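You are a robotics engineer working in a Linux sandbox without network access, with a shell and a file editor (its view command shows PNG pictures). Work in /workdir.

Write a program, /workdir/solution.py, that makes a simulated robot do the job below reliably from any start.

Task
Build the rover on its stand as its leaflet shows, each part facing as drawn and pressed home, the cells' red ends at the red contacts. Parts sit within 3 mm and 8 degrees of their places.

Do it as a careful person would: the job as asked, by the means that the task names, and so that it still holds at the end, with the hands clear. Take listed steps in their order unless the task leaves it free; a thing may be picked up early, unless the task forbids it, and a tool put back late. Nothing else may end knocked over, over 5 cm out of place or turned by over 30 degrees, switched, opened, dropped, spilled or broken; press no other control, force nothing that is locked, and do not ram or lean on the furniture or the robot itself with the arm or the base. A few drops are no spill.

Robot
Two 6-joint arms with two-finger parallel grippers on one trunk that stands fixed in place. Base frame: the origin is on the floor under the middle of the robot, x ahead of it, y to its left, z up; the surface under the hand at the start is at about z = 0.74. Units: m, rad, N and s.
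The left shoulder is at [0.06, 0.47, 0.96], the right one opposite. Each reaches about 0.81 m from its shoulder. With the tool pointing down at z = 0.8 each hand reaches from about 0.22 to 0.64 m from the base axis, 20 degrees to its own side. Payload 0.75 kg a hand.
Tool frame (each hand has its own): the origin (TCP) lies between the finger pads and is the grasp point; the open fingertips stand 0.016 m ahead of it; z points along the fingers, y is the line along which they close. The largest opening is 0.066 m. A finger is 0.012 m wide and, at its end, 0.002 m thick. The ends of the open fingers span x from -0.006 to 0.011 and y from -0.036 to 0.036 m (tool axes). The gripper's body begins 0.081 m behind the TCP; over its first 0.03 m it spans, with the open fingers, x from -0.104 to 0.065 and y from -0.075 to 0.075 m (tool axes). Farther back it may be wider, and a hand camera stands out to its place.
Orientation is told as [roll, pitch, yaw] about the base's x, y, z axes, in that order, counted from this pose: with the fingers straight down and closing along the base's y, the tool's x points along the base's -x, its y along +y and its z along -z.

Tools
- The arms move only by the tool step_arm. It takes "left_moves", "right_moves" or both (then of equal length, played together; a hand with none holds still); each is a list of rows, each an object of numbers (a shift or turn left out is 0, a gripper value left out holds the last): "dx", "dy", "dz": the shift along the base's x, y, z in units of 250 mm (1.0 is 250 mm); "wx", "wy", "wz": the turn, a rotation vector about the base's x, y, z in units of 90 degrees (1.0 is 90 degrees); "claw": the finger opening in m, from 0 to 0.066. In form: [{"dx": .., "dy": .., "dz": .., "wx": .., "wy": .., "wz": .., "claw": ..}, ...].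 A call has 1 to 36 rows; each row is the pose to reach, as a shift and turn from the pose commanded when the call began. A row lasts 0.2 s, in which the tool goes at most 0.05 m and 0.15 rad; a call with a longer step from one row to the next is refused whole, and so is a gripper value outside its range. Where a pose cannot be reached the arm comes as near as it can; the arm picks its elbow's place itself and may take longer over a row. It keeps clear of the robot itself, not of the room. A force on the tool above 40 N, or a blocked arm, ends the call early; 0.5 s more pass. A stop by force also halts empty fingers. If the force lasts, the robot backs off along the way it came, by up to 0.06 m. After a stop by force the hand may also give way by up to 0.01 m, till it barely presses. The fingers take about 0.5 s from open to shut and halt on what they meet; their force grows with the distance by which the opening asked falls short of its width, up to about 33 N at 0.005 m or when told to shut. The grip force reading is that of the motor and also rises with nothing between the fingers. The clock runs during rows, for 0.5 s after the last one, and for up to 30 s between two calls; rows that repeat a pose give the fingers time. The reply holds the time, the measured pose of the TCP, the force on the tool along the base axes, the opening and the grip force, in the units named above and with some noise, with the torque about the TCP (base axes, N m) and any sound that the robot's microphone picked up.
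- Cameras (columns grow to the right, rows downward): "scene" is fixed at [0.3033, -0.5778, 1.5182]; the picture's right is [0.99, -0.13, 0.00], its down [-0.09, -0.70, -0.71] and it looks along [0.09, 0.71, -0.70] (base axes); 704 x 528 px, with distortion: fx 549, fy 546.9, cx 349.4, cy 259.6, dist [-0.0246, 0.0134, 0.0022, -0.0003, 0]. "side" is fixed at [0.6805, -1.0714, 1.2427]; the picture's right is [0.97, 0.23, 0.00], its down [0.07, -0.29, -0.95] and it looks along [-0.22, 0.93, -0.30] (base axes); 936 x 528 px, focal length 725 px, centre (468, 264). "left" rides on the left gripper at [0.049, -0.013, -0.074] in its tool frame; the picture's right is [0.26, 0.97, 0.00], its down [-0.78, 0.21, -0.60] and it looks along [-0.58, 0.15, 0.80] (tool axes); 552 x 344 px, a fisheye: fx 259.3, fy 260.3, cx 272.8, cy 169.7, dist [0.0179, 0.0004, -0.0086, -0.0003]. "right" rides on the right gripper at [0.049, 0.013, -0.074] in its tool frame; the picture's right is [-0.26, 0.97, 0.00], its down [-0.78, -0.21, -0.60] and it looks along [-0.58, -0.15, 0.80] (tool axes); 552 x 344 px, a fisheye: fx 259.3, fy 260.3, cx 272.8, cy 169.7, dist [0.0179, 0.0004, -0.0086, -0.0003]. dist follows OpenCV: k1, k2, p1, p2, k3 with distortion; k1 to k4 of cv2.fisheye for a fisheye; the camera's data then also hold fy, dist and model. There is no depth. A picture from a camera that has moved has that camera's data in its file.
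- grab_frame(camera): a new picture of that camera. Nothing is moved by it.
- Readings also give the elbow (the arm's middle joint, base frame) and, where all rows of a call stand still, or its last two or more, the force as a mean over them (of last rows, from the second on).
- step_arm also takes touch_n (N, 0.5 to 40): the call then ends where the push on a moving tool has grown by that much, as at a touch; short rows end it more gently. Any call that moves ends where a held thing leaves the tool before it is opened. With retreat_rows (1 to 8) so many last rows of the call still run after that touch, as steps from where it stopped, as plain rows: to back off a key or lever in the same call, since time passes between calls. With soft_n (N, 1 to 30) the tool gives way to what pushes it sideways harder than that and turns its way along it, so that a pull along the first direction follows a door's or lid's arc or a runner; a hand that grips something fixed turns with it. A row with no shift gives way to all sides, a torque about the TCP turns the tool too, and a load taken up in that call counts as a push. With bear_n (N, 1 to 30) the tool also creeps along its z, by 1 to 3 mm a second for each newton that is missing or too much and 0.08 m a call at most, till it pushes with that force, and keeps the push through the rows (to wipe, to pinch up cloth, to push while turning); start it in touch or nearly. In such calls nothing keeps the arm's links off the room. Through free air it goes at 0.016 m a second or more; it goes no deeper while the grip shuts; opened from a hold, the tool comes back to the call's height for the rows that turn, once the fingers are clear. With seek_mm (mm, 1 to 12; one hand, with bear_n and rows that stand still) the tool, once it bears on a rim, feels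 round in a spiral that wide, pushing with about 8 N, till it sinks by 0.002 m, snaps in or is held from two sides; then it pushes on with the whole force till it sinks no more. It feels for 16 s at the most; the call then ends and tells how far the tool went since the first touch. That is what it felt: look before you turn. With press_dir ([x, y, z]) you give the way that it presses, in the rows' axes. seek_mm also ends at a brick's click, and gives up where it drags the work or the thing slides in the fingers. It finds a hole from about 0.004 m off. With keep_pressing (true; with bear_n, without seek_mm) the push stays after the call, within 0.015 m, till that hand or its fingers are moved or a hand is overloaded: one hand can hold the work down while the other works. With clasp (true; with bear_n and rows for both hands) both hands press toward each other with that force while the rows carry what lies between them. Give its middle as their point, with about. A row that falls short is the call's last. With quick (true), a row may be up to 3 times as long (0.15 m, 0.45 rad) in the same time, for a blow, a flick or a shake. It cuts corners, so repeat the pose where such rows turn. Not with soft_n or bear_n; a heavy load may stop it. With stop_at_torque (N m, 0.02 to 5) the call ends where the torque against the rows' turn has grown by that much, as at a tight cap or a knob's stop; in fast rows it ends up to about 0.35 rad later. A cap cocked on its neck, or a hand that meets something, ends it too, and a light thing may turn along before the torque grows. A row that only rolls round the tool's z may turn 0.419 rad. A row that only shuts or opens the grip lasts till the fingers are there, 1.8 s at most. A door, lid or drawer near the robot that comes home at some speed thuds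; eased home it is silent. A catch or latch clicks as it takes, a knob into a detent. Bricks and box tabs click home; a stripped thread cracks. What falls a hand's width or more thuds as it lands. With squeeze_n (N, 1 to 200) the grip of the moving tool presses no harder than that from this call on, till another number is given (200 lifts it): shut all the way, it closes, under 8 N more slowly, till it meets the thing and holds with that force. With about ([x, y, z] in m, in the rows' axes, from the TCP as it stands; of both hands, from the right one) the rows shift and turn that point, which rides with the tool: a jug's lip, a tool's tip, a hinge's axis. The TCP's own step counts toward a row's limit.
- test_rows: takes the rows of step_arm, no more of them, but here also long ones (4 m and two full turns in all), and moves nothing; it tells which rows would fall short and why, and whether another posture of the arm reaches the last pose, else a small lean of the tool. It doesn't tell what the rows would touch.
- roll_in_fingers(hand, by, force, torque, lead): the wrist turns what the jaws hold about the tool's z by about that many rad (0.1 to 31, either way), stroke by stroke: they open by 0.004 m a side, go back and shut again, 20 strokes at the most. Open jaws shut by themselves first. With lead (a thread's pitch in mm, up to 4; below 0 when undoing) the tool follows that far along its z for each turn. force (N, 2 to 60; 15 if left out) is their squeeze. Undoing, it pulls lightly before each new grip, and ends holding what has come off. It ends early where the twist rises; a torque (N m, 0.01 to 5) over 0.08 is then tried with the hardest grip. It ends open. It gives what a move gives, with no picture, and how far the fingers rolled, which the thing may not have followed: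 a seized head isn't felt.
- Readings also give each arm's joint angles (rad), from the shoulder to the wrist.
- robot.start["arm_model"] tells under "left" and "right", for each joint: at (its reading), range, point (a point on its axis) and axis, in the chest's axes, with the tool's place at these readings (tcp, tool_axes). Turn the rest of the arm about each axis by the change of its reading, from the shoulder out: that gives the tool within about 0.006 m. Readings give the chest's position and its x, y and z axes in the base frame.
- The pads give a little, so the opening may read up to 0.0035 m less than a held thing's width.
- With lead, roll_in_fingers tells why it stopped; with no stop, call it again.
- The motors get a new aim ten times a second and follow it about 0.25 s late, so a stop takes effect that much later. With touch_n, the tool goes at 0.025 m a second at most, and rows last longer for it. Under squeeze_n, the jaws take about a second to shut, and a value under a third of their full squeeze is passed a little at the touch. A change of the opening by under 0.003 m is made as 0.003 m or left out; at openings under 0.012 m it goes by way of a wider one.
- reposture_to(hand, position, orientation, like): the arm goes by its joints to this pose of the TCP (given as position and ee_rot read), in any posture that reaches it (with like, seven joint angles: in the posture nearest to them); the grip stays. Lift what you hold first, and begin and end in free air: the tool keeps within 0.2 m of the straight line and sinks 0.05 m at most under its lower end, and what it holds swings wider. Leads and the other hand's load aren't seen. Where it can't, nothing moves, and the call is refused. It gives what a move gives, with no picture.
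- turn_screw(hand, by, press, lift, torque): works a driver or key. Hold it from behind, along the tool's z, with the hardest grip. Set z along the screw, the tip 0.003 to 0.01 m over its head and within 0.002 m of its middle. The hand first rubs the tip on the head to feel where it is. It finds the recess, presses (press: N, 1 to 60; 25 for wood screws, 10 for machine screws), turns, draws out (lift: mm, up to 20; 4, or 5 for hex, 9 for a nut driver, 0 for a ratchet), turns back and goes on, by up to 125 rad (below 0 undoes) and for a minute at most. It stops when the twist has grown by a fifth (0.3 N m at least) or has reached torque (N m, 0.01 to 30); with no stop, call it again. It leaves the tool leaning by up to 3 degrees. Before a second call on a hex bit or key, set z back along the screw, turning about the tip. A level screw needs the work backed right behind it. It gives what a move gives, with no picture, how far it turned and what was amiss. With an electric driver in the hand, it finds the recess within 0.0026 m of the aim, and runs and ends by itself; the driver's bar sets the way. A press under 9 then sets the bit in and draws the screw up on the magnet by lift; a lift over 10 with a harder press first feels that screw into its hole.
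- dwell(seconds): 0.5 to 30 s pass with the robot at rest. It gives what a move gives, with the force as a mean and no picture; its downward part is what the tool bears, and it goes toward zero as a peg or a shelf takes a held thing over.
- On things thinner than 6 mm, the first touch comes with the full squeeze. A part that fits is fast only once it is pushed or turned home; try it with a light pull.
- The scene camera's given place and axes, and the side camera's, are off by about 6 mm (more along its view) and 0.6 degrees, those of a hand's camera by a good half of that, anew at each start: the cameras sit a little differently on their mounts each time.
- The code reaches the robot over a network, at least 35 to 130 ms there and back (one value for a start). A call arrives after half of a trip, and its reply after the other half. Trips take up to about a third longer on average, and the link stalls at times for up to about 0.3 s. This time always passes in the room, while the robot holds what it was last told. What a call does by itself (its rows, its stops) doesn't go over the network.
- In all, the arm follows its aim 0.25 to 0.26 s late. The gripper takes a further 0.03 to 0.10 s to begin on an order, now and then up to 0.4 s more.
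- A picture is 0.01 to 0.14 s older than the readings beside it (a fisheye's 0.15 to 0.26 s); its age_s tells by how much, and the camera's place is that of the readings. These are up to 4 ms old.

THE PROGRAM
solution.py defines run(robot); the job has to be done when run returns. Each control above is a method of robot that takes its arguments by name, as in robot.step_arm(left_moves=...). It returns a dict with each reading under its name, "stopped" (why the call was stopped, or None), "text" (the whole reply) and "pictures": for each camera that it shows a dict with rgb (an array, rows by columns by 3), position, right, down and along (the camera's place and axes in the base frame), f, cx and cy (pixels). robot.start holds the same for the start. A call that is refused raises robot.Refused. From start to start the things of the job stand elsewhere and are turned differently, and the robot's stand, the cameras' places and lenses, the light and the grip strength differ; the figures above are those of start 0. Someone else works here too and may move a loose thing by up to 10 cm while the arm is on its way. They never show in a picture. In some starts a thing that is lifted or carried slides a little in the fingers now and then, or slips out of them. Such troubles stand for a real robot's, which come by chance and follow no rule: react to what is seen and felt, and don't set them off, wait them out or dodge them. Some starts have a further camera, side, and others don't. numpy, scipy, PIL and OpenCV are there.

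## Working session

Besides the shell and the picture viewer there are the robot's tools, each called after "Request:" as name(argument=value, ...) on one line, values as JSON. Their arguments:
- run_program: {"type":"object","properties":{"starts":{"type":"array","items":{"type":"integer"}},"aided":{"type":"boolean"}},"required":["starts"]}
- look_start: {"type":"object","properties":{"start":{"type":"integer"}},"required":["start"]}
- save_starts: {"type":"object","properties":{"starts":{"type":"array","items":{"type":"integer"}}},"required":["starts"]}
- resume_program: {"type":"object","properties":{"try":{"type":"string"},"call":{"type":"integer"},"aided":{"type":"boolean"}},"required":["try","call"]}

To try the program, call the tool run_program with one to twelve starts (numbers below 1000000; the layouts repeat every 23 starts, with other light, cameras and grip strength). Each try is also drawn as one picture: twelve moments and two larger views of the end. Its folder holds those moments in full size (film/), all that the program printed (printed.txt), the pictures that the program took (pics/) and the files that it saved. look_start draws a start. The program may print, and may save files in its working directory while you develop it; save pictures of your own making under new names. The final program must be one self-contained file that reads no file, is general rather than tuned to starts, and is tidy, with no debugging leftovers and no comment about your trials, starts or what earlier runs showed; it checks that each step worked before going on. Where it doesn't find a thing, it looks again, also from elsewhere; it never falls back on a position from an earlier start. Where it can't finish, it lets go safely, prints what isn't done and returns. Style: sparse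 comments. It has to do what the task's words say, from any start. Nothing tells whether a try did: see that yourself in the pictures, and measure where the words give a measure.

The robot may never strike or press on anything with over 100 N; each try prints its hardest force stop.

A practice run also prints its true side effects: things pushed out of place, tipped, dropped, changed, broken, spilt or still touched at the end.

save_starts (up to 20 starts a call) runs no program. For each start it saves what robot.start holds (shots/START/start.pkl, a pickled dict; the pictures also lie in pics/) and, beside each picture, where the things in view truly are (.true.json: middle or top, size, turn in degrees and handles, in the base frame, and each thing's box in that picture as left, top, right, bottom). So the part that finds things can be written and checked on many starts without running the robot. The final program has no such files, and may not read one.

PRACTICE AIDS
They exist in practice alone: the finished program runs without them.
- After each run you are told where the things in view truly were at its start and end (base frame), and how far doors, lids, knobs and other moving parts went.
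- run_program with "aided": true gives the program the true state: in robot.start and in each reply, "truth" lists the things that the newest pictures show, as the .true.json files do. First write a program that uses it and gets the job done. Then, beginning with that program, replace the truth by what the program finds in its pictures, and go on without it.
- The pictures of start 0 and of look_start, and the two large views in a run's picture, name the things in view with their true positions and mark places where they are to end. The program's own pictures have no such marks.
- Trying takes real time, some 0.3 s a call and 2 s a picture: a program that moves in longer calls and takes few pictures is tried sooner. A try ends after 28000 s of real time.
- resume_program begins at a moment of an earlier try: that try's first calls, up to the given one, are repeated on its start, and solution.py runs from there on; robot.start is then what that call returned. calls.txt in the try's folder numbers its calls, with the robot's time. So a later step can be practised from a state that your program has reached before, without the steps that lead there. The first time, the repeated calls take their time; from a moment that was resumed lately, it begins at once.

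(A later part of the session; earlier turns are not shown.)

```bash
cd /workdir; sed -n 420,562p src/j_build.py; cat src/g_parts.py
```

```text
            self.press(arm, point, way, left, snaps)
        arm.ease(point, way)

    def press(self, arm, point, way, travel, snaps):
        """Pushes ever harder until a part has snapped home since that count, or gives way where it shouldn't."""
        begin = apply(arm.tool, point)
        for force, rub in PRESSING:
            moved = apply(arm.tool, point) - begin
            if self.link.snaps > snaps or length(np.cross(moved, way)) > 5 or moved @ way > travel + 3 + 0.2 * arm.push(way):
                break
            if not arm.bear(force, point, way, rub):
                break
            dbg("  press", apply(arm.tool, point) - begin, "push %.1f" % arm.push(way), arm.force, self.link.snaps - snaps)

    def perched(self, part, seat, T):
        """Whether a part at pose T stands in its socket."""
        goal = self.place(seat, pose())
        error = apply(T, part.kind.tip) - apply(goal, part.kind.tip)
        return (part.kind.gap(T, goal)[1] < 8 * DEG and length(np.cross(error, seat.push)) < 2.2
                and -3 < -error @ seat.push < seat.inside + 0.5)

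    def settle(self, part, seat):
        part.seat, part.T = seat, self.place(seat, pose())

    def insert(self, seat, arm, like):
        """Sets the held part in its socket and lets go once it has snapped home or stands there safely."""
        part, snaps, eyes = arm.load, self.link.snaps, []
        part.pressed = 0
        self.carry(arm, self.place(seat, like, seat.depth + 25))
        for attempt in range(3):
            self.line_up(arm, seat, like, eyes)
            dbg("peck", part.name, attempt)
            astray = 0.5 * attempt * unit(np.cross(seat.push, RANDOM.normal(size=3)))
            with self.steadied(arm, seat) as safe:
                self.drive(arm, seat, shifted(self.place(seat, like), astray), safe)
            if self.link.snaps <= snaps:
                self.watch(arm, seat, eyes)
                dbg("unsnapped", part.name, ang(between(self.place(seat, like) @ pose(part.kind.tip), self.held(part) @ pose(part.kind.tip))))
            if self.link.snaps > snaps or self.perched(part, seat, self.held(part)):
                self.let_go(arm, self.held(part))
                if self.link.snaps > snaps:
                    self.settle(part, seat)
                self.look(arm)
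                dbg_after(self, arm, part, seat, like)
                return
            arm.glide(shifted(arm.tool, -(seat.depth + 5) * seat.push), 0.1)
        arm.shunned.append(self.place(seat, like) @ inv(part.grip))
        raise Trouble(f"the {part.name} doesn't go in")

    def press_home(self, part, seat):
        """Presses a part that stands in its socket home with the fingertips."""
        goal, snaps = self.place(seat, pose()), self.link.snaps
        height = (apply(goal, part.kind.tip) - apply(part.T, part.kind.tip)) @ seat.push
        spots, costs = apply(goal, seat.tops) - height * seat.push, np.zeros(len(seat.tops))
        arm = min(self.arms, key=lambda arm: touches(arm, spots, costs, seat.push, self.obstacles())[2].min(initial=99)
                  + unsteadiness(self.other(arm), seat))
        self.park(self.other(arm))
        tip = self.touch(arm, spots, costs, seat.push)
        arm.shunned.append(arm.tool)
        with self.steadied(arm, seat) as safe:
            if safe:
                self.press(arm, tip, seat.push, max(height, 0) + 1, snaps)
                part.pressed += 1
            arm.ease(tip, seat.push)
        self.lift_off(arm, tip, seat.push)
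        if self.link.snaps > snaps:
            self.settle(part, seat)
        self.look(arm)
        dbg("pressed home", part.name, bool(part.seat), "%.1f" % height)

    def advance(self, seat, part):
        """Takes a part one step toward its seat; True once it is home."""
        if part.holder:
            self.forward(Seating(self, part, seat), functools.partial(self.insert, seat))
            return bool(part.seat)
        self.examine(part)
        shift, turn = part.kind.gap(part.T, self.place(seat, pose()))
        dbg("lies", part.name, "%.1f %.1f" % (shift, turn / DEG), part.pressed)
        if not self.perched(part, seat, part.T):
            self.obtain(Seating(self, part, seat))
        elif part.pressed < 3:
            self.press_home(part, seat)
        elif shift < 2 and turn < 4 * DEG:
            self.settle(part, seat)
        else:
            self.fetch(Seating(self, part, seat), -(seat.depth + 12) * seat.push)
        return bool(part.seat)

    def level(self):
        """Draws a chassis that has caught tilted on its stand toward its raised end, until it drops back."""
        for _ in range(4):
            tilt, arm = rotvec(self.rover)[1], min(self.arms, key=lambda arm: length(arm.chain.shoulder))
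            if abs(tilt) < DEG or any(hand.load for hand in self.arms):
                return
            with contextlib.suppress(Trouble):
                self.park(self.other(arm))
                tip, way = self.hold_down(arm), -np.sign(tilt) * EX
                begin = apply(arm.tool, tip)
                for force in (5, 7, 9, 10, 11):
                    arm.bear(HOLDING, tip, -EZ, 0, force * way)
                    dbg("  draw", force, apply(arm.tool, tip), arm.force)
                    if (apply(arm.tool, tip) - begin) @ way > 4:
                        break
                self.lift_off(arm, tip, -EZ)
            for elevation in (45, 65):
                with contextlib.suppress(Trouble):
                    self.look(self.observer(CHASSIS.middle, 220, elevation=elevation))

    def fill(self, seat):
        # A part that lies far away has to come near while another is still loose and can rake it in.
        early = ("mast",) if seat is SEATS[0] else ("mast", "range sensor") if seat.name == "bumper" else ()
        for name in early:
            with contextlib.suppress(Trouble):
                self.persist(name, self.bring_near)
        while not any(part.seat is seat for part in self.parts):
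            self.persist(seat.name, functools.partial(self.advance, seat), seat.T[:3, 3])
            snaps = self.link.snaps
            self.stand_back()
            for part in self.parts:
                if part.seat is seat and self.link.snaps < snaps:
                    dbg("!! popped", part.name)
                    part.seat = None
        self.level()

    def stand_back(self):
        """Lays down whatever is still held and takes the hands away."""
        for arm in sorted(self.arms, key=lambda arm: bool(arm.load)):
            with contextlib.suppress(Trouble):
                if arm.load:
                    self.put_aside(arm)
            with contextlib.suppress(Trouble):
                self.park(arm)


def run(robot):
    builder = Builder(robot, [Part(seat.name) for seat in SEATS])
    try:
        builder.survey(pictures=builder.set_up())
        for seat in SEATS:
            builder.fill(seat)
    except Trouble as trouble:
        print(f"Not finished: {trouble}. Not in place:", ", ".join(part.name for part in builder.parts if not part.seat))
    builder.stand_back()


# ---------------------------------------------------------------- parts

class Kind:
    """A kind of part: its shape, telling colours, the side it lies safely on, where to pinch it and its symmetry."""

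    def __init__(self, solids, keys, underside, pinches, turns=1, axis=EZ, flips=False, edge=(0, 0, 0)):
        self.shape, self.keys, self.axis, self.round = Shape(solids, 0.7), keys, axis, turns > 4
        self.pinches, self.edge = pinches, edge
        shape = self.shape
        self.symmetries = np.array([pose(shape.middle, rot(axis * 2 * np.pi * k / turns) @ flip) @ pose(-shape.middle)
                                    for flip in [np.eye(3), rot(EZ * np.pi)][:1 + flips] for k in range(turns)])
        self.tip = self.symmetries[:, :3, 3].mean(0)
        self.skin = shape.points[np.argsort(shape.lot)[:70]]
        self.corners = shape.vertices[ConvexHull(shape.vertices).vertices]
        mass = shape.halves.prod(1)
        self.centre = mass @ shape.centres / mass.sum()
        planes = hull(self.corners)[0]
        heights = -(planes[:, :3] @ self.centre + planes[:, 3])
        self.downs = np.array([n for n, h in zip(planes[:, :3], heights) if (planes[:, :3] @ n * h - heights).max() < 1e-3])
        self.rests = []
        for down in self.downs:
            if all((self.symmetries[:, :3, :3] @ down @ R[2]).min() > -0.98 for R in self.rests):
                self.rests.append(swing(down, -EZ))
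        self.lying = self.laid(swing(self.downs[np.argmax(self.downs @ underside)], -EZ), np.zeros(3))

    def grasps(self):
        return Grasps(self)

    def edgewise(self, Gs):
        """Whether grasps hold the part by a thin edge, which a hard squeeze could shoot out of the fingers."""
        return np.abs(Gs[..., :3, 1] @ self.edge) > 0.9

    def lowest(self, Ts):
        return (Ts[..., 2, :3] @ self.corners.T).min(-1) + Ts[..., 2, 3]

    def laid(self, R, spot, floor=0.0):
        """Poses with the given rotations, their middle over a spot and their lowest point on a floor."""
        Ts = poses(spot - R @ self.shape.middle, R)
        Ts[..., 2, 3] += floor - self.lowest(Ts)
        return Ts

    def unrest(self, Ts):
        """How far poses are from lying flat on the mat, from 0 to 1."""
        tilt = np.arccos(np.clip((-Ts[:, 2, :3] @ self.downs.T).max(1), -1, 1))
        return 1 - np.exp(-(tilt / (10 * DEG)) ** 2 - (self.lowest(Ts) / 5) ** 2)

    def gap(self, A, B):
        """Shift of the middle and turn from pose A to pose B, symmetry aside."""
        traces = np.einsum("ij,kij->k", A[:3, :3].T @ B[:3, :3], self.symmetries[:, :3, :3])
        turn = np.arccos(np.clip((traces.max() - 1) / 2, -1, 1))
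        if self.round:
            cosine = (A[:3, :3] @ self.axis) @ (B[:3, :3] @ self.axis)
            turn = np.arccos(min(1, abs(cosine) if len(self.symmetries) > 24 else max(cosine, -1)))
        return np.linalg.norm(apply(A, self.shape.middle) - apply(B, self.shape.middle)), turn

    def distinct(self, Ts, count, shift, turn):
        kept = []
        for T in Ts:
            if len(kept) < count and all((np.array(self.gap(K, T)) > (shift, turn * DEG)).any() for K in kept):
                kept.append(T)
        return np.array(kept)

    def scorer(self, pictures, spot, reach):
        clues = [Clues(picture, spot, self.shape.radius + reach) for picture in pictures]
        support = supporter(self.shape, clues, 1.0 if self.keys else 2.0)
        return lambda Ts, spread: (support(Ts, spread) - 0.12 * self.unrest(Ts)
                                   - 0.05 * np.maximum(-self.lowest(Ts) - 2 - spread / 2, 0))

    def guesses(self, score, spot, doubt, known=()):
        """Likely poses of a loose part whose middle is about doubt mm from a spot; the best comes first."""
        R = (about(2, np.arange(36) * 10 * DEG)[:, None] @ np.array(self.rests)).reshape(-1, 3, 3)
        R = np.concatenate([np.resize(R, (1300, 3, 3)), Rotation.random(900, random_state=RANDOM).as_matrix()])
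        Ts = self.laid(R, spot + RANDOM.normal(size=(len(R), 3)) * doubt * 0.6)
        lift = np.maximum(spot[2] - Ts[:, 2, :3] @ self.shape.middle - Ts[:, 2, 3], 0)
        Ts[:, 2, 3] += lift * (RANDOM.random(len(Ts)) < 0.4)
        size = max(2.5, self.shape.radius / 6)
        Ts = self.distinct(Ts[np.argsort(-score(Ts, max(size, doubt / 2)))[:200]], 14, 2.5 * size, 28)
        Ts = np.concatenate([Ts, np.reshape(known, (-1, 4, 4))])
        turn = min(14, 400 / self.shape.radius)
        Ts = anneal(score, Ts, self.shape.middle, size * np.array([1, 0.8, 0.6, 0.5]), turn * np.array([1, 0.8, 0.6, 0.5]))[0]
        R = Ts[0, :3, :3] @ np.concatenate([about(axis, np.arange(1, 18) * 20 * DEG) for axis in range(3)])
        turned = self.laid(R, apply(Ts[0], self.shape.middle), max(self.lowest(Ts[0]), 0))
        turned = turned[np.argsort(-score(turned, size))]
        Ts = np.concatenate([self.distinct(Ts, 5, size, 15), self.distinct(turned, 4, size, 15)])
        scale = np.array([0.5, 0.4, 0.3, 0.2, 0.15])
        return anneal(score, Ts, self.shape.middle, size * scale, turn * scale, 36)


class Grasps:
    """Tool poses in a part's frame that pinch it, with their widths and costs."""

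    def __init__(self, kind):
        Ts, widths, costs, family = map(np.concatenate, zip(*itertools.starmap(self.pinching, kind.pinches)))
        centres, radii = hand_at(Ts, widths + 6)
        free = clearance([(kind.shape, pose())], centres, radii, 3) > 0
        self.Ts, self.widths, self.costs = Ts[free], widths[free], costs[free]
        self.family = np.unique(family[free], axis=0, return_inverse=True)[1].ravel()
        self.laying = lying_cost(kind, self.Ts, self.widths)

    @staticmethod
    def pinching(axis, centre, half, cost):
        """Grasps across a block: from all round, at several spots and depths."""
        closing, half = np.eye(3)["xyz".index(axis)], np.array(half, float)
        u, v = np.eye(3)[closing == 0]
        spots = [np.linspace(-1, 1, 5 if h >= 11 else 3) * (h - 3) if h >= 5.5 else [0] for h in (half @ u, half @ v)]
        angle, flip, a, b, back = np.array(list(itertools.product(range(0, 360, 15), (-1, 1), *spots, (0, 1.2, 2.4, 3.6)))).T
        y, z = np.outer(flip, closing), np.outer(np.cos(angle * DEG), u) + np.outer(np.sin(angle * DEG), v)
        R = np.stack([np.cross(y, z), y, z], -1)
        pads = np.outer(a, u) + np.outer(b, v) - back[:, None] * z
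        patch = np.array([(i, 0, k) for i in range(-4, 5, 2) for k in range(-4, 5, 2)]) @ R.transpose(0, 2, 1) + pads[:, None]
        overlap = np.clip((half - np.abs(patch)) / 2 + 0.5, 0, 1)[..., closing == 0].prod(2).mean(1)
        overlap /= overlap.max()
        family = np.c_[angle // 30, flip, (pads + centre + back[:, None] * z) // 14, np.abs(y)]
        Ts, widths = poses(pads + centre - R @ PAD, R), np.full(len(R), 2 * half @ closing)
        return [x[overlap > 0.4] for x in (Ts, widths, cost + 0.12 * back + 1.5 * (1 - overlap), family)]

    def best(self, costs, count):
        """Indices of the cheapest grasps that differ from each other."""
        order = np.argsort(costs)[:np.isfinite(costs).sum()]
        return order[np.sort(np.unique(self.family[order], return_index=True)[1])][:count]


def tightness(room):
    return np.where(room > 0.2, 1.5 * np.exp(-np.abs(room)), np.inf)


def lying_cost(kind, Ts, widths):
    """What it costs to set a part down on the mat, or take it from there, with each grasp."""
    centres, radii = hand_at(Ts, widths + 6)
    up = (kind.lying @ kind.symmetries)[:, 2]
    up = np.unique(up.round(3), axis=0)
    return np.min([tightness((centres @ row[:3] + row[3] - radii).min(1)) + 2 * (1 + Ts[:, :3, 2] @ row[:3]) for row in up], 0)


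# A pinch is a closing axis, the middle and half sizes of the block between the fingers, and a cost.
KINDS = {
    "cell": Kind(cell(), ("lime",), -EZ, [("x", (0, 0, 9), (9, 11, 4), 0)], 24, EY),
    "wheel": Kind(wheel(), ("yellow",), EY, [
        ("x", (0, 0, 0), (27.7, 8, 4), 0), ("y", (0, 0, 21), (5.4, 10, 5), 0.5)], 24, EY, True),
    "computer": Kind(computer(), ("green",), -EZ, [
        ("y", (35.5, 0, 9.1), (8.4, 15.2, 7.5), 0.3), ("x", (35.5, 0, 9.1), (8.4, 10, 7.5), 0.6),
        ("y", (-27, 0, 5.6), (4.6, 14.7, 4), 0.5), ("x", (-27, 0, 5.6), (4.6, 10, 4), 0.5),
        ("y", (6, 0, 3.9), (5, 12.2, 2.3), 1), ("x", (6, 0, 3.9), (12.2, 5, 2.3), 1),
        ("z", (0, 22, 0.8), (25, 5, 0.8), 2.5), ("z", (0, -22, 0.8), (25, 5, 0.8), 2.5)]),
    "bumper": Kind(bumper(), ("red",), EX, [("x", (0, 0, 14), (6, 40, 6), 0), ("z", (0, 33, 14), (6, 13, 6), 0.3),
                                            ("z", (0, -33, 14), (6, 13, 6), 0.3)], 2),
    "motor board": Kind(motor_board(), ("red", "blue"), -EX, [
        ("y", (0, 0, 8.3), (12, 20, 0.8), 0.5), ("y", (-7, 0, 13.5), (4.3, 19.3, 5.2), 0.3),
        ("x", (-7, 0, 14), (4.3, 5, 4.7), 0.5), ("x", (0, 0, 8.3), (12, 14, 0.8), 0.7),
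        ("z", (7, 0, 8.5), (4, 5, 1.0), 2), ("y", (0, 0, 3.7), (2.2, 12.5, 3.7), 0.7)]),
    "range sensor": Kind(range_sensor(), ("teal",), -EX, [
        ("y", (0, 0, 21.5), (1.2, 22.5, 10.5), 0), ("x", (-6.2, 13, 21.8), (7.4, 5.4, 5.4), 0.3),
        ("x", (-6.2, -13, 21.8), (7.4, 5.4, 5.4), 0.3), ("y", (0, 0, 5.4), (1.2, 5, 5.4), 1)]),
    "fuse": Kind(fuse(), ("pink",), EX, [
        ("y", (0, 0, 15), (2.5, 9.5, 5), 0), ("y", (0, 0, 10), (2.5, 9.5, 3), 0.3),
        ("x", (0, 0, 13.5), (2.5, 5, 6.5), 0.8), ("z", (0, 0, 10), (2.5, 5, 10), 1.5)], 2, edge=EZ),
    "heat sink": Kind(heat_sink(), ("copper",), -EZ, [("y", (0, 0, 8), (10, 10, 8), 0), ("z", (0, 0, 8), (10, 10, 8), 1)], 4),
    "lamp": Kind(lamp(), ("orange",), -EZ, [("y", (0, 0, 14), (4, 7, 6), 0), ("y", (0, 0, 4), (3, 3.5, 4), 1.5)], 24),
    "scanner": Kind(scanner(), ("white",), -EZ, [("y", (0, 0, 23), (4, 21, 11), 0), ("y", (0, 0, 6), (4, 6, 5.4), 1.5)], 24),
    "mast": Kind(mast(), (), -EX, [("y", (0, 0, 43), (5.4, 7, 28), 0), ("x", (0, 0, 43), (8, 5.4, 28), 0),
                                   ("y", (0, 0, 88), (9, 17, 13), 0.1), ("x", (0, 0, 98), (9, 13, 4), 0.8)]),
}


class Part:
    """T is where it lies, None while that isn't known; grip is its pose in its holder's tool frame."""

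    def __init__(self, name):
        self.name, self.kind = name, KINDS[name]
        self.shape, self.skin = self.kind.shape, self.kind.skin
        self.T = self.holder = self.grip = self.width = self.pinched = self.seat = None
        self.dismissed, self.likeness, self.facing, self.pressed = [], 0.0, 0.0, 0

    def taken(self, arm, grip, width, likeness):
        arm.load, self.holder, self.grip, self.width, self.likeness = self, arm, grip, width, likeness
        self.pinched = apply(inv(grip), PAD)

    @property
    def middle(self):
        return apply(self.T, self.shape.middle)


# A push beyond the end of the stand tips the chassis, unless a fingertip holds it down on one of the rests.
STAND_END, RESTS = -65.7, np.array([(74, 0), (42.6, 7), (42.6, -7)])


class Seat:
    """A part's place on the chassis: how high above it the part meets the rim and is surely in, and where to press it."""

    def __init__(self, name, at, depth, inside, tops, push=-EZ):
        self.name, self.T, self.depth, self.inside, self.tops, self.push = name, pose(at), depth, inside, tops, push
        self.overhangs = at[0] < STAND_END


SEATS = [Seat("cell", (x, 0, 56.5), 16, 10, [(0, 0, 18)]) for x in (24.0, -9.8)]
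SEATS += [Seat("fuse", (63.8, -28.8, 56.2), 7, 4.2, [(0, 0, 20)])]
SEATS += [Seat("lamp", (-58.55, y, 55.4), 8, 4.8, [(0, 0, 24)]) for y in (-30.75, 30.75)]
SEATS += [Seat("computer", (7.1, 0, 81.5), 6, 2.8, [(6, 0, 2.4), (-12, 0, 1.6)]),
          Seat("heat sink", (13.1, 0, 83.9), 4, 1.8, [(0, 0, 16)]),
          Seat("motor board", (-19.9, 0, 83.6), 7.5, 4.3, [(1, 0, 9.1), (-4.5, 5, 18.7), (-4.5, -5, 18.7)]),
          Seat("scanner", (86.6, 0, 65.5), 12, 8, [(-2, 0, 36)]),
          Seat("bumper", (-104.25, 0, 55.05), 8, 4.8, [(0, 0, 20)]),
          Seat("range sensor", (-81.4, 0, 58.4), 11, 7, [(0, 0, 32)]),
          Seat("mast", (-55.55, 0, 56.45), 12, 8, [(0, 0, 102)])]
SEATS += [Seat("wheel", (x, side * 56.7, 40.7), 12, 7, [(0, side * 9, 7)], -side * EY)
          for side in (-1, 1) for x in (59.0, -44.5)]
RACKED = {"cell": [pose((x, 159.8, 4)) for x in (-75.7, -115.7)], "wheel": [pose((92.2, 171 + 46 * k, 31.7)) for k in range(4)]}
```

```bash
cd /workdir; cat src/e_arm.py
```

```text
# ---------------------------------------------------------------- arms

# Per joint: rad per N m of weight and of push, and the lag that friction causes without a load.
SAG = np.array([0, 2.6, 2.4, 10, 7, 15]) / 1000
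GIVE = np.array([14, 3.4, 2.7, 11, 7, 20]) / 1000
PLAY = np.array([1.2, 3.5, 3, 2.3, 3.3, 2.5]) / 1000
BIG = np.array([False, True, True, False, False, False])
LEAST_BEND, MOST_LAG = 0.4, 0.12
PEDESTAL = np.array([170.0, 830.0])


def gravity_torque(chain, q):
    upper, fore, _, R, elbow, wrist = chain.links(q)
    J, tcp, torque = chain.jacobian(q), wrist + R[:, 2] * HAND_LENGTH, np.zeros(6)
    for mass, at, joints in ((0.8, chain.shoulder + upper @ (20, 0, 206), 2), (0.75, elbow + fore[:, 2] * 190, 3),
                             (0.12, wrist + R[:, 2] * 45, 5), (0.6, tcp + R @ (-24, 0, -90), 6)):
        weight = -9.81e-3 * mass * EZ
        torque[:joints] += (np.r_[weight, np.cross(at - tcp, weight)] @ J)[:joints]
    return torque


class Calibration:
    """Where the fingers truly are at given joint readings, learnt from pictures of the chassis."""

    LOCAL = np.array([0.04, 0.06, 0.06, 0.15, 0.15, 0.2]) * DEG
    SPAN = np.array([0.25, 0.25, 0.3, 0.5, 0.5, 0.7])
    PROBES = RANDOM.uniform((-0.4, 0.6, 0.45, -1.3, 0.5, -3), (1.2, 1.2, 1.3, 1.3, 1.9, 3), (50, 6))

    def __init__(self, chain):
        self.chain, self.offsets, self.drift, self.sightings = chain, np.zeros(6), np.zeros((16, 3)), []

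    def features(self, q):
        """The nudges that each source of error, at its usual size, gives the tool."""
        q = q + self.offsets
        upper, fore, _, R, _, wrist = self.chain.links(q)
        J, torque, nothing = self.chain.jacobian(q), gravity_torque(self.chain, q), np.zeros((3, 2))
        reach = wrist + R[:, 2] * HAND_LENGTH - self.chain.shoulder
        return np.hstack([
            J * np.array([1, 1.5, 2, 3, 3, 3]) * DEG,
            np.r_[np.diag([12.0, 12, 3]), np.zeros((3, 3))],
            np.array([np.r_[np.cross(e, reach), e] for e in (EX, EY)]).T * 0.3 * DEG,
            np.r_[np.c_[upper[:, 2], fore[:, 2]], nothing] * 2,
            np.r_[R, np.zeros((3, 3))] * 2,
            np.r_[nothing, R[:, :2]] * 0.5 * DEG,
            (J * torque)[:, 1:] * np.array([0.2, 0.5, 2, 2, 5]) * DEG,
            (J * np.tanh(torque / (1, 1, 1, 0.05, 0.05, 0.01)))[:, 3:] * 0.5 * DEG]), J * self.LOCAL

    def kinship(self, a, b):
        return np.exp(-0.5 * (((a[:, None] - b) / self.SPAN) ** 2).sum(2)).repeat(6, 0).repeat(6, 1)

    def add(self, q, T, info):
        self.sightings = self.sightings[:12] + self.sightings[12:][-70:] + [(q, T, info)]
        self.qs = np.array([q for q, _, _ in self.sightings])
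        for again in (True, False):
            F, local = (np.vstack(x) for x in zip(*map(self.features, self.qs)))
            covariance = F @ F.T + local @ local.T * self.kinship(self.qs, self.qs)
            errors = []
            for k, (q, T, info) in enumerate(self.sightings):
                rows = slice(6 * k, 6 * k + 6)
                covariance[rows, rows] += (np.linalg.inv(info + belief(50, 20)) + np.linalg.inv(belief(0.2, 0.08))
                                           + 0.3 * local[rows] @ local[rows].T)
                angles = q + self.offsets
                errors.append(between(self.chain.forward(angles), T) + self.chain.jacobian(angles) @ self.offsets)
            self.F, self.local, self.inverse = F, local, np.linalg.inv(covariance)
            self.weights = self.inverse @ np.concatenate(errors)
            if again:
                self.offsets = (F.T @ self.weights)[:6] * np.array([1, 1.5, 2, 3, 3, 3]) * DEG
        Ts = np.array([self.predict(q)[0] for q in self.PROBES])
        wrists = (self.chain.forward(self.PROBES + self.offsets) - Ts)[:, :3] @ (0, 0, -HAND_LENGTH, 1)
        self.drift = np.linalg.lstsq(Ts.reshape(-1, 16), wrists, rcond=None)[0]

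    def rough(self, Ts):
        """The chain's joint angles for many tool poses, and the distance from shoulder to wrist."""
        return self.chain.solve(poses(Ts[..., :3, 3] + Ts.reshape(*Ts.shape[:-2], 16) @ self.drift, Ts[..., :3, :3]))

    def predict(self, q):
        """The tool's pose and its covariance."""
        T, (F, local) = self.chain.forward(q + self.offsets), self.features(q)
        covariance = F @ F.T + 1.3 * local @ local.T
        if not self.sightings:
            return T, covariance
        shared = F @ self.F.T + local @ self.local.T * self.kinship(q[None], self.qs)
        step = shared @ self.weights - self.chain.jacobian(q + self.offsets) @ self.offsets
        return nudged(T, step), covariance - shared @ self.inverse @ shared.T


class Trouble(Exception):
    """A step didn't work."""


class Link:
    """The robot, its latest readings and the count of parts heard to snap home."""

    def __init__(self, robot):
        self.robot, self.reply, self.snaps = robot, robot.start, 0

    def listen(self, reply):
        sounds = "".join(line for line in reply.get("text", "").splitlines() if line.startswith("heard"))
        self.snaps += ("snap" in sounds) - ("pop" in sounds)
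        return reply

    def step(self, **arguments):
        try:
            self.reply = self.listen(self.robot.step_arm(**arguments))
        except self.robot.Refused as refusal:
            raise Trouble(f"a move was refused ({refusal})") from refusal
        return self.reply

    def picture(self, camera):
        return Picture(self.listen(self.robot.grab_frame(camera=camera))["pictures"][camera])


class Arm:
    """q is the joint readings, aim the joint angles last commanded, tool the fingers' true pose."""

    def __init__(self, link, name):
        self.link, self.name, self.side = link, name, -1 if name == "left" else 1
        start = link.reply
        shoulder = start["chest position"] + np.array(start["arm_model"][name]["point"][1]) @ np.array(start["chest axes"])
        self.motors = Chain(self.side, shoulder * 1000)
        self.mount = nominal_mount(self.side)
        self.aim, self.idle, self.drag = self.q - self.sag(self.q), self.force, self.torques
        self.grey, self.load, self.shunned = None, None, []
        self.home = self.motors.solve(pose((300, -480 * self.side, 1010), TOOL_DOWN))[0]
        self.set_origin(pose())

    def set_origin(self, T):
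        self.chain = Chain(self.side, apply(inv(T), self.motors.shoulder), -rotvec(T)[2])
        self.calibration = Calibration(self.chain)

    def reading(self, name):
        return np.array(self.link.reply[f"{self.name}_{name}"])

    @property
    def q(self):
        R = Rotation.from_euler("xyz", self.reading("ee_rot")).as_matrix() @ TOOL_DOWN
        return self.motors.solve(pose(self.reading("position") * 1000, R))[0]

    @property
    def gap(self):
        return float(self.reading("finger_gap")) * 1000

    @property
    def force(self):
        return self.reading("ft_force")

    @property
    def torques(self):
        """What the motors give beyond the arm's weight."""
        J = self.motors.jacobian(self.q)
        return -(self.force @ J[:3] / 1000 + self.reading("torque") @ J[3:])

    @property
    def tool(self):
        return self.calibration.predict(self.q)[0]

    @property
    def lag(self):
        return self.aim + self.sag(self.q) - self.q

    def sag(self, q):
        return SAG * gravity_torque(self.motors, q)

    def play(self, q):
        return PLAY + 0.58 * BIG * np.abs(self.sag(q))

    def tare(self):
        """Takes the present readings for friction alone."""
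        self.idle, self.drag = self.force, self.torques

    def push(self, way):
        return (self.idle - self.force) @ way

    def jacobian(self, q, point):
        q = q + self.calibration.offsets
        return lever(self.chain.forward(q)[:3, :3] @ point) @ self.chain.jacobian(q)

    def turns(self, q, step, point, free=PLAY > 0):
        """Changes of the free joints that come nearest to nudging a point of the tool, with the elbow kept bent."""
        weights, change = np.array([1, 1, 1, 30, 30, 30.0]), np.zeros(6)
        J = weights[:, None] * self.jacobian(q, point)
        change[free] = np.linalg.lstsq(J[:, free], weights * step, rcond=None)[0]
        if change[2] < min(LEAST_BEND - q[2], 0):
            change, free = np.eye(6)[2] * min(LEAST_BEND - q[2], 0), free & (np.arange(6) != 2)
            change[free] = np.linalg.lstsq(J[:, free], weights * step - J @ change, rcond=None)[0]
        return change

    def joints(self, T):
        """Joint readings for a tool pose; at the end of its reach the tool leans instead."""
        q = self.calibration.rough(T)[0] - self.calibration.offsets
        q += max(LEAST_BEND - q[2], 0) * np.array([0, -0.5, 1, 0, 0, 0])
        for _ in range(4):
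            change = self.turns(q, between(self.calibration.predict(q)[0] @ pose(PAD), T @ pose(PAD)), PAD)
            q += change * min(1, 0.1 / (np.abs(change).max() + 1e-9))
        return q

    def reaches(self, T):
        q = self.joints(T)
        return apart(self.calibration.predict(q)[0], T)[1] < 2 * DEG and within_range(q)

    def pedestal_room(self, q):
        """Room between the hand and the robot's own stand, as the robot reckons it."""
        Ts, (centres, radii, _) = self.motors.forward(q), hand_spheres(self.side)
        outside = centres[radii > 20] @ np.swapaxes(Ts[..., :3:2, :3], -1, -2) + Ts[..., None, :3:2, 3] - PEDESTAL
        return (length(outside.clip(0)) - radii[radii > 20]).min(-1)

    def strain(self, Ts):
        """Rough joint readings for many tool poses, and how awkward each is; inf where out of reach."""
        true, reach = self.calibration.rough(Ts)
        q = true - self.calibration.offsets
        room = np.minimum(q - JOINT_RANGE[:, 0], JOINT_RANGE[:, 1] - q)
        room[..., 2] = np.minimum(room[..., 2], np.minimum(q[..., 2], true[..., 2]) - 0.46)
        room[..., 3] -= 0.5
        room[..., 4] = np.minimum(room[..., 4], q[..., 4] - 0.2)
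        cost = np.maximum(1 - room / (0.2, 0.1, 0.4, 0.6, 0.3, 0.3), 0) ** 2 @ (1, 1, 2, 1, 1, 1)
        ok = (room.min(-1) > 0.04) & (reach > 280)
        ok[ok] = self.pedestal_room(q[ok]) > 18
        return q, np.where(ok, cost, np.inf)

    def limb(self, q):
        """Spheres along the forearm."""
        *_, elbow, wrist = self.chain.links(q + self.calibration.offsets)
        return elbow[..., None, :] + (wrist - elbow)[..., None, :] * np.linspace(0, 0.8, 5)[:, None], np.full(5, 50.0)

    # ------------------------------------------------------------ free moves

    def send(self, aims, claw=None, **options):
        """Commands joint angles row by row; False if that was cut short."""
        fine = []
        for a, b in zip([self.aim, *aims], aims):
            pieces = int(max(np.array(apart(*self.motors.forward([a, b]))) / (47, 0.143))) + 1
            fine += list(np.linspace(a, b, pieces + 1)[1:])
        while fine:
            count = 20 if len(fine) > 22 else len(fine)
            start, rows = self.motors.forward(self.aim), []
            for aim in self.motors.forward(fine[:count]):
                step = between(start, aim) / (250, 250, 250, np.pi / 2, np.pi / 2, np.pi / 2)
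                rows.append(dict(zip(("dx", "dy", "dz", "wx", "wy", "wz"), step.tolist())))
                if claw is not None:
                    rows[-1]["claw"] = float(np.clip(claw, 0, 66)) / 1000
            reply = self.link.step(**{f"{self.name}_moves": rows}, **options)
            if reply["stopped"] or "out of reach" in reply["text"]:
                self.aim = self.q
                return False
            self.aim, fine = fine[count - 1], fine[count:]
        return True

    def grip(self, claw, squeeze=200):
        self.send([self.aim] * 3, claw, squeeze_n=squeeze)

    def spaced(self, path, pace):
        """Joint angles for the rows along a path, eased at both ends."""
        fine = np.vstack([np.linspace(a, b, int(np.abs(b - a).max() / 0.02) + 2) for a, b in zip(path, path[1:])])
        Ts = self.motors.forward(fine)
        turn = np.linalg.norm(np.diff(Ts[:, :3, :3], axis=0), axis=(1, 2)) / np.sqrt(2)
        shift = np.linalg.norm(np.diff(Ts[:, :3, 3], axis=0), axis=1)
        rows = np.max([shift / 45, turn / 0.14, np.abs(np.diff(fine, axis=0)).max(1) / 0.2], 0)
        way = np.r_[0, np.cumsum(rows / pace + 1e-9)]
        n = int(np.ceil(way[-1] + (1 if way[-1] > 1 else 0)))
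        strides = np.r_[0.5, np.ones(n - 2), 0.5] if n > 1 else np.ones(1)
        marks = np.cumsum(strides) / strides.sum() * way[-1]
        return np.stack([np.interp(marks, way, column) for column in fine.T], 1)

    def follow(self, path, pace=1.0, claw=None):
        """Runs through joint waypoints, allowing for sag and friction; False if that was cut short."""
        begin = anchor = self.q
        aims, sense = [], np.clip(self.lag / self.play(begin), -1, 1)
        for q in self.spaced([begin, *path], pace):
            moved = np.abs(q - anchor) > 0.001
            sense, anchor = np.where(moved, np.sign(q - anchor), sense), np.where(moved, q, anchor)
            aims.append(q - self.sag(q) + sense * self.play(q))
        if not self.send(aims + aims[-1:], claw):
            return False
        # A lag that friction can't explain means that the command isn't where it was thought to be.
        play, lag = self.play(self.q), self.lag
        likely = lag - 0.3 * (lag - sense * play) * (sense * (self.q - begin) > 0.05)
        self.aim = self.aim + np.clip(likely, -play - 0.006, play + 0.006) - lag
        self.tare()
        return True

    def glide(self, T, pace=0.5, claw=None):
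        """Goes to a tool pose in a straight line."""
        now = self.tool
        step = between(now, T)
        count = int(np.linalg.norm(step[:3]) / 20) + 1
        return self.follow([self.joints(nudged(now, step * k / count)) for k in range(1, count + 1)], pace, claw)

    # ------------------------------------------------------------ fine moves

    def shift(self, step, point):
        """Nudges a point of the tool; the big joints stick when they turn back, so they are spared small turns."""
        q, lag = self.q, self.lag
        change = self.turns(q, step, point)
        change = self.turns(q, step, point, ~(BIG & (change * lag < 0) & (np.abs(change) < 0.004)))
        change *= min(1, 0.03 / (np.abs(change).max() + 1e-9))
        sense = np.sign(change) * (np.abs(change) > 0.001)
        return self.inch(change + sense * np.maximum(0.7 * self.play(q) - sense * lag, 0))

    def inch(self, *changes):
        """Changes the aim; False after a stop, unless that was only for the lag which a firm push brings."""
        if self.send([self.aim + change for change in changes + changes[-1:]]):
            return True
        reason = self.link.reply["stopped"] or ""
        self.send([self.q - self.sag(self.q)] * 2)
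        return "blocked" in reason

    def creep(self, T, point, way, short=0.0):
        """Steers a point of the tool along a way to its place at pose T, or to a touch; gives the distance left.

        Where it would get within the distance short of that place while off its line, it first corrects that."""
        before, stride, waited = np.inf, 0, 0
        for _ in range(40):
            error = between(self.tool @ pose(point), T @ pose(point))
            left = error[:3] @ way
            aside = error[:3] - left * way
            stalled = before - left < 0.35 * stride and stride > 1
            if 1.2 < before - left < np.inf and left > short + 1:
                self.tare()
            dbg_step(self, left, aside, error[3:], way)
            if left < 0.5 or self.push(way) > (3.5 if stalled else 10) or length(self.force - self.idle) > 22:
                break
            stride = min(left, np.clip(left - short - 1, 2, 4))
            if left - stride < short < left - 0.3 and length(aside) > 0.7 and waited < 4:
                stride, waited = 0.3, waited + 1
            before = left
            if not self.shift(np.r_[(0.8 if left > short - 1.5 else 0.3) * aside + stride * way, 0.6 * error[3:]], point):
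                break
        return left

    def bear(self, force, point, way, rub=0.0, aside=0.0):
        """Sets the motors to push along a way, and a little aside; a force of the size rub circles round that push."""
        J, across = self.jacobian(self.q, point)[:3] / 1000, swing(EZ, way)[:, :2].T
        push, relief, lag = force * way + aside, across @ J[:, 0] @ across, self.lag[0]
        # The base joint counts as blocked beyond a certain lag, so a hard push leans to where it needs less of that joint.
        excess = push @ J[:, 0] - np.clip(push @ J[:, 0], -MOST_LAG / GIVE[0], MOST_LAG / GIVE[0])
        push -= unit(relief) * np.clip(excess / length(relief), -0.3 * force, 0.3 * force)
        change = GIVE * (push @ J + (force > 0) * BIG * self.drag - self.torques)
        angles = np.arange(12 if rub else 0) * 40 * DEG + RANDOM.uniform(0, 7)
        rubbing = GIVE * (rub * np.c_[np.cos(angles), np.sin(angles)] @ across @ J)
        changes = np.vstack([0.65 * change, change, change + rubbing, change])
        changes[:, 0] = np.clip(changes[:, 0], -MOST_LAG - lag, MOST_LAG - lag)
        return self.inch(*changes)

    def ease(self, point, way):
        for _ in range(3):
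            if self.push(way) < 2.5:
                break
            self.bear(0, point, way)
```

```bash
cd /workdir; grep -n "closed range sensor" runs/034*/dbg.txt | head -30; cat t_dev.py | head -90
```

```text
runs/034_start167/dbg.txt:219:1069 c653 p141 closed range sensor [-2.1 -0.2] gap 43.7 of 45.0 33.1
runs/034_start167/dbg.txt:223:1094 c669 p144 closed range sensor [-0.7 -0.1] gap 13.9 of 14.8 32.5
runs/034_start168/dbg.txt:264:1194 c730 p169 closed range sensor [-1.6 -2.2] gap 0.0 of 10.0 23.2
runs/034_start168/dbg.txt:269:1221 c747 p172 closed range sensor [0.2 0.4] gap 9.0 of 10.0 33.3
runs/034_start168/dbg.txt:273:1254 c766 p175 closed range sensor [-0.   0.6] gap 43.7 of 45.0 32.9
runs/034_start172/dbg.txt:209:1060 c651 p143 closed range sensor [ 0.1 -1.9] gap 9.0 of 10.0 33.2
runs/034_start172/dbg.txt:213:1085 c667 p146 closed range sensor [-2.   0.5] gap 43.7 of 45.0 32.9
runs/034_start176/dbg.txt:188: 854 c524 p131 closed range sensor [-2.6  0.1] gap 43.2 of 45.0 32.1
runs/034_start176/dbg.txt:217: 988 c606 p150 closed range sensor [-0.1 -2.3] gap 0.0 of 10.0 25.9
runs/034_start176/dbg.txt:222:1023 c625 p153 closed range sensor [-0.  -0.4] gap 8.8 of 10.0 33.0
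runs/034_start176/dbg.txt:239:1113 c664 p164 closed range sensor [-4.1 -1.9] gap 0.0 of 10.0 25.8
runs/034_start176/dbg.txt:244:1146 c683 p167 closed range sensor [-0.3 -0.2] gap 43.9 of 45.0 33.2
runs/034_start177/dbg.txt:212: 931 c573 p135 closed range sensor [ 0.4 -0.5] gap 43.8 of 45.0 32.7
runs/034_start177/dbg.txt:219: 978 c602 p140 closed range sensor [-0.5  0.8] gap 8.8 of 10.0 33.1
runs/034_start177/dbg.txt:223:1010 c619 p143 closed range sensor [0.  0.2] gap 43.8 of 45.0 32.9
runs/034_start178/dbg.txt:225: 975 c596 p145 closed range sensor [1.6 0.6] gap 44.0 of 45.0 29.2
runs/034_start178/dbg.txt:232:1028 c626 p150 closed range sensor [ 1.9 -1.7] gap 0.0 of 10.0 22.4
runs/034_start178/dbg.txt:238:1058 c644 p153 closed range sensor [ 0.4 -1.8] gap 0.0 of 10.0 23.2
runs/034_start178/dbg.txt:243:1091 c664 p156 closed range sensor [-2.6  0.3] gap 9.0 of 10.0 29.1
runs/034_start178/dbg.txt:247:1125 c684 p159 closed range sensor [-6.5  0.4] gap 43.7 of 45.0 28.7
runs/034_start179/dbg.txt:222:1061 c637 p150 closed range sensor [-1.3 -1.7] gap 0.0 of 10.0 25.9
runs/034_start179/dbg.txt:227:1088 c654 p153 closed range sensor [0.1 0.3] gap 8.8 of 10.0 32.7
runs/034_start179/dbg.txt:231:1116 c671 p156 closed range sensor [-3.5 -0.5] gap 43.9 of 45.0 33.2
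runs/034_start181/dbg.txt:212:1069 c620 p144 closed range sensor [0.4 2.8] gap 43.7 of 45.0 33.3
runs/034_start181/dbg.txt:216:1093 c635 p147 closed range sensor [ 1.7 -0.3] gap 13.7 of 14.8 33.0
import pickle, time, re, traceback, os, resource
np.set_printoptions(precision=1, suppress=True, linewidth=250)
DEV = dict(b=None, lines=[], pics=[], matches=[], calls=[], shots=[], truth={}, failed=[])
def ang(step): return np.array(step) * [1, 1, 1, 57.3, 57.3, 57.3]
def extra(r):
    return " | ".join(l for l in r["text"].split("\n") if not re.match(r"(t|left_[a-z_ ]+|right_[a-z_ ]+|chest [a-z]+|.* joints allow a turn.*|stops so far):", l))[:300]
def dbg(*a):
    b = DEV["b"]
    if a[0] == "after": a += ("rss", resource.getrusage(0).ru_maxrss // 1000)
    line = "%4.0f c%d p%d " % (b.link.reply["t"], len(DEV["calls"]), len(DEV["pics"]) - 1) + " ".join(str(x) for x in a)
    open("dbg.txt", "a").write(line + "\n")
def dbg_match(part, T, found, pictures, outlines, score):
    ims = []
    for picture, outline in zip(pictures, outlines):
        X = apply(found, part.shape.middle); c = picture.project(X)[0]; r = 1.25 * part.shape.radius * picture.focal[0] / length(X - picture.T[:3, 3]) + 12; k = 260 / (2 * r)
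        M = np.array([[k, 0, 130 - k * c[0]], [0, k, 130 - k * c[1]]]); im = cv2.warpAffine((255 * (picture.rgb / 255.) ** .65).astype(np.uint8), M, (260, 260), flags=cv2.INTER_CUBIC)
        for uv, a in list(zip(outline.pixels @ M[:, :2].T + M[:, 2], outline.weights)): cv2.circle(im, tuple((uv * 16).astype(int)), 10, (0, 255, 0) if a > .4 else (255, 0, 255), -1, cv2.LINE_AA, 4)
        text = "p%d %s %.2f w%.2f" % (len(DEV["pics"]) - 1, part.name, score, outline.weights.mean() if len(outline.weights) else 0)
        cv2.putText(im, text, (3, 14), 0, .42, (0, 0, 0), 3); cv2.putText(im, text, (3, 14), 0, .42, (255, 255, 0), 1); ims.append(im)
    os.makedirs("m", exist_ok=True); cv2.imwrite("m/%03d_%03d.jpg" % (len(DEV["pics"]) - 1, len(DEV["matches"])), np.hstack(ims)[..., ::-1])
    DEV["matches"].append(dict(pic=len(DEV["pics"]) - 1, name=part.name, prior=T, found=found, score=score, cam=[p.T for p in pictures], grey=[p.grey for p in pictures], w=[o.weights.mean() if len(o.weights) else 0 for o in outlines]))
def dbg_after(b, arm, part, seat, like):
    pictures = [p for p in (b.look(hand, part) for hand in b.arms) if p.sighted]
    if pictures:
        seen, score = b.match(part, part.T, pictures, 2, 3); goal = b.place(seat, pose())
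        dbg("after", part.name, bool(part.seat), len(pictures), "%.2f" % score, apply(seen, part.kind.tip) - apply(goal, part.kind.tip), "%.1f" % (part.kind.gap(seen, goal)[1] / DEG), "w", np.array(DEV["matches"][-1]["w"]) * 10)
class TimeUp(Exception): pass
_fill = Builder.fill
def _go_on(self, seat):
    try: _fill(self, seat)
    except Trouble as trouble:
        dbg("GAVE UP", seat.name, trouble); DEV["failed"].append(seat.name); self.stand_back()
        spare = [p for p in self.parts if p.name == seat.name and not p.seat]
        part = min(spare, key=lambda p: -1 if p.holder else np.inf if p.T is None else length(p.middle - seat.T[:3, 3])); part.seat = seat
        if part.holder: part.holder.grip(66); part.holder.load = part.holder = None; part.T = None
        if part.T is None: part.T = pose((0, 0, -500))
        if seat.name == "computer": raise
Builder.fill = _go_on
def dbg_step(arm, left, aside, turn, way):
    b = DEV["b"]
    open("steps.txt", "a").write("%4.0f c%d %s left %.1f aside %s turn %s push %.1f F %s lag %s\n" % (b.link.reply["t"], len(DEV["calls"]), arm.name, left, aside, turn * 57.3, arm.push(way), arm.force, arm.lag * 1e3))
def dbg_sight(arm, b, T, outline, doubt):
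    open("sight.txt", "a").write("%4.0f p%d %s doubt %.1f jolted 0 step %s n %.0f w %.2f\n" % (b.link.reply["t"], len(DEV["pics"]) - 1, arm.name, doubt, ang(between(b.rover, T)), outline.weights.sum(), outline.weights.mean() if len(outline.weights) else 0))
def dbg_jolt(b, fit, rival, surprise, step):
    if surprise > 12 and rival[2][0].weights.sum() > 80: dbg("  jolt? %.0f n %.0f %.0f" % (surprise, fit[2][0].weights.sum(), rival[2][0].weights.sum()), ang(step))
class Spy:
    def __init__(s, robot): s.r, s.start, s.Refused = robot, robot.start, robot.Refused
    def step_arm(s, **k):
        r = s.r.step_arm(**k); DEV["calls"].append((k, {a: v for a, v in r.items() if a not in ("pictures", "truth")})); DEV["shots"].append([a.aim for a in DEV["b"].arms])
        if r["t"] > 3600: raise TimeUp()
        if r["stopped"] or re.search("heard|reach|crack|clear|short", extra(r)): dbg("  ~", r["stopped"], extra(r))
        return r
    def grab_frame(s, camera):
        r = s.r.grab_frame(camera=camera); b = DEV["b"]; DEV["calls"].append((camera, None)); d = r["pictures"][camera]
        DEV["pics"].append(dict(cam=camera, data={k: v for k, v in d.items() if k != "rgb"}, jpg=cv2.imencode(".png", d["rgb"])[1], truth=r.get("truth"), q=[a.q for a in b.arms], gap=[a.gap for a in b.arms], tool=[a.tool for a in b.arms],
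                                mount=[a.mount for a in b.arms], scene=b.scene_camera, rover=b.rover, easel=[T for _, T in b.easel], parts=[(p.name, p.T, p.holder and p.holder.name, p.grip, bool(p.seat)) for p in b.parts]))
        return r
_run, _init = run, Bench.__init__
def _spy_init(self, robot, parts):
    DEV["b"] = self; _init(self, robot, parts)
Bench.__init__ = _spy_init
def run(robot):
    t0 = time.process_time()
    try: _run(Spy(robot))
    except Exception: print(traceback.format_exc()[-900:])
    b = DEV["b"]
    print("t %.0f cpu %.0f pics %d calls %d seated %d" % (b.link.reply["t"], time.process_time() - t0, len(DEV["pics"]), len(DEV["calls"]), sum(isinstance(p.seat, Seat) for p in b.parts)), DEV["failed"], "rss", resource.getrusage(0).ru_maxrss // 1000)
    pickle.dump(dict(aims=DEV["shots"], pics=DEV["pics"], matches=DEV["matches"], calls=DEV["calls"], arms=[dict(mount=a.mount, shoulder=a.chain.shoulder, heading=a.chain.heading, sightings=a.calibration.sightings) for a in b.arms]), open("log.pkl", "wb"))
def dbg_facing(part):
    if part.name == "mast": dbg("  facing %.1f" % part.facing)
```

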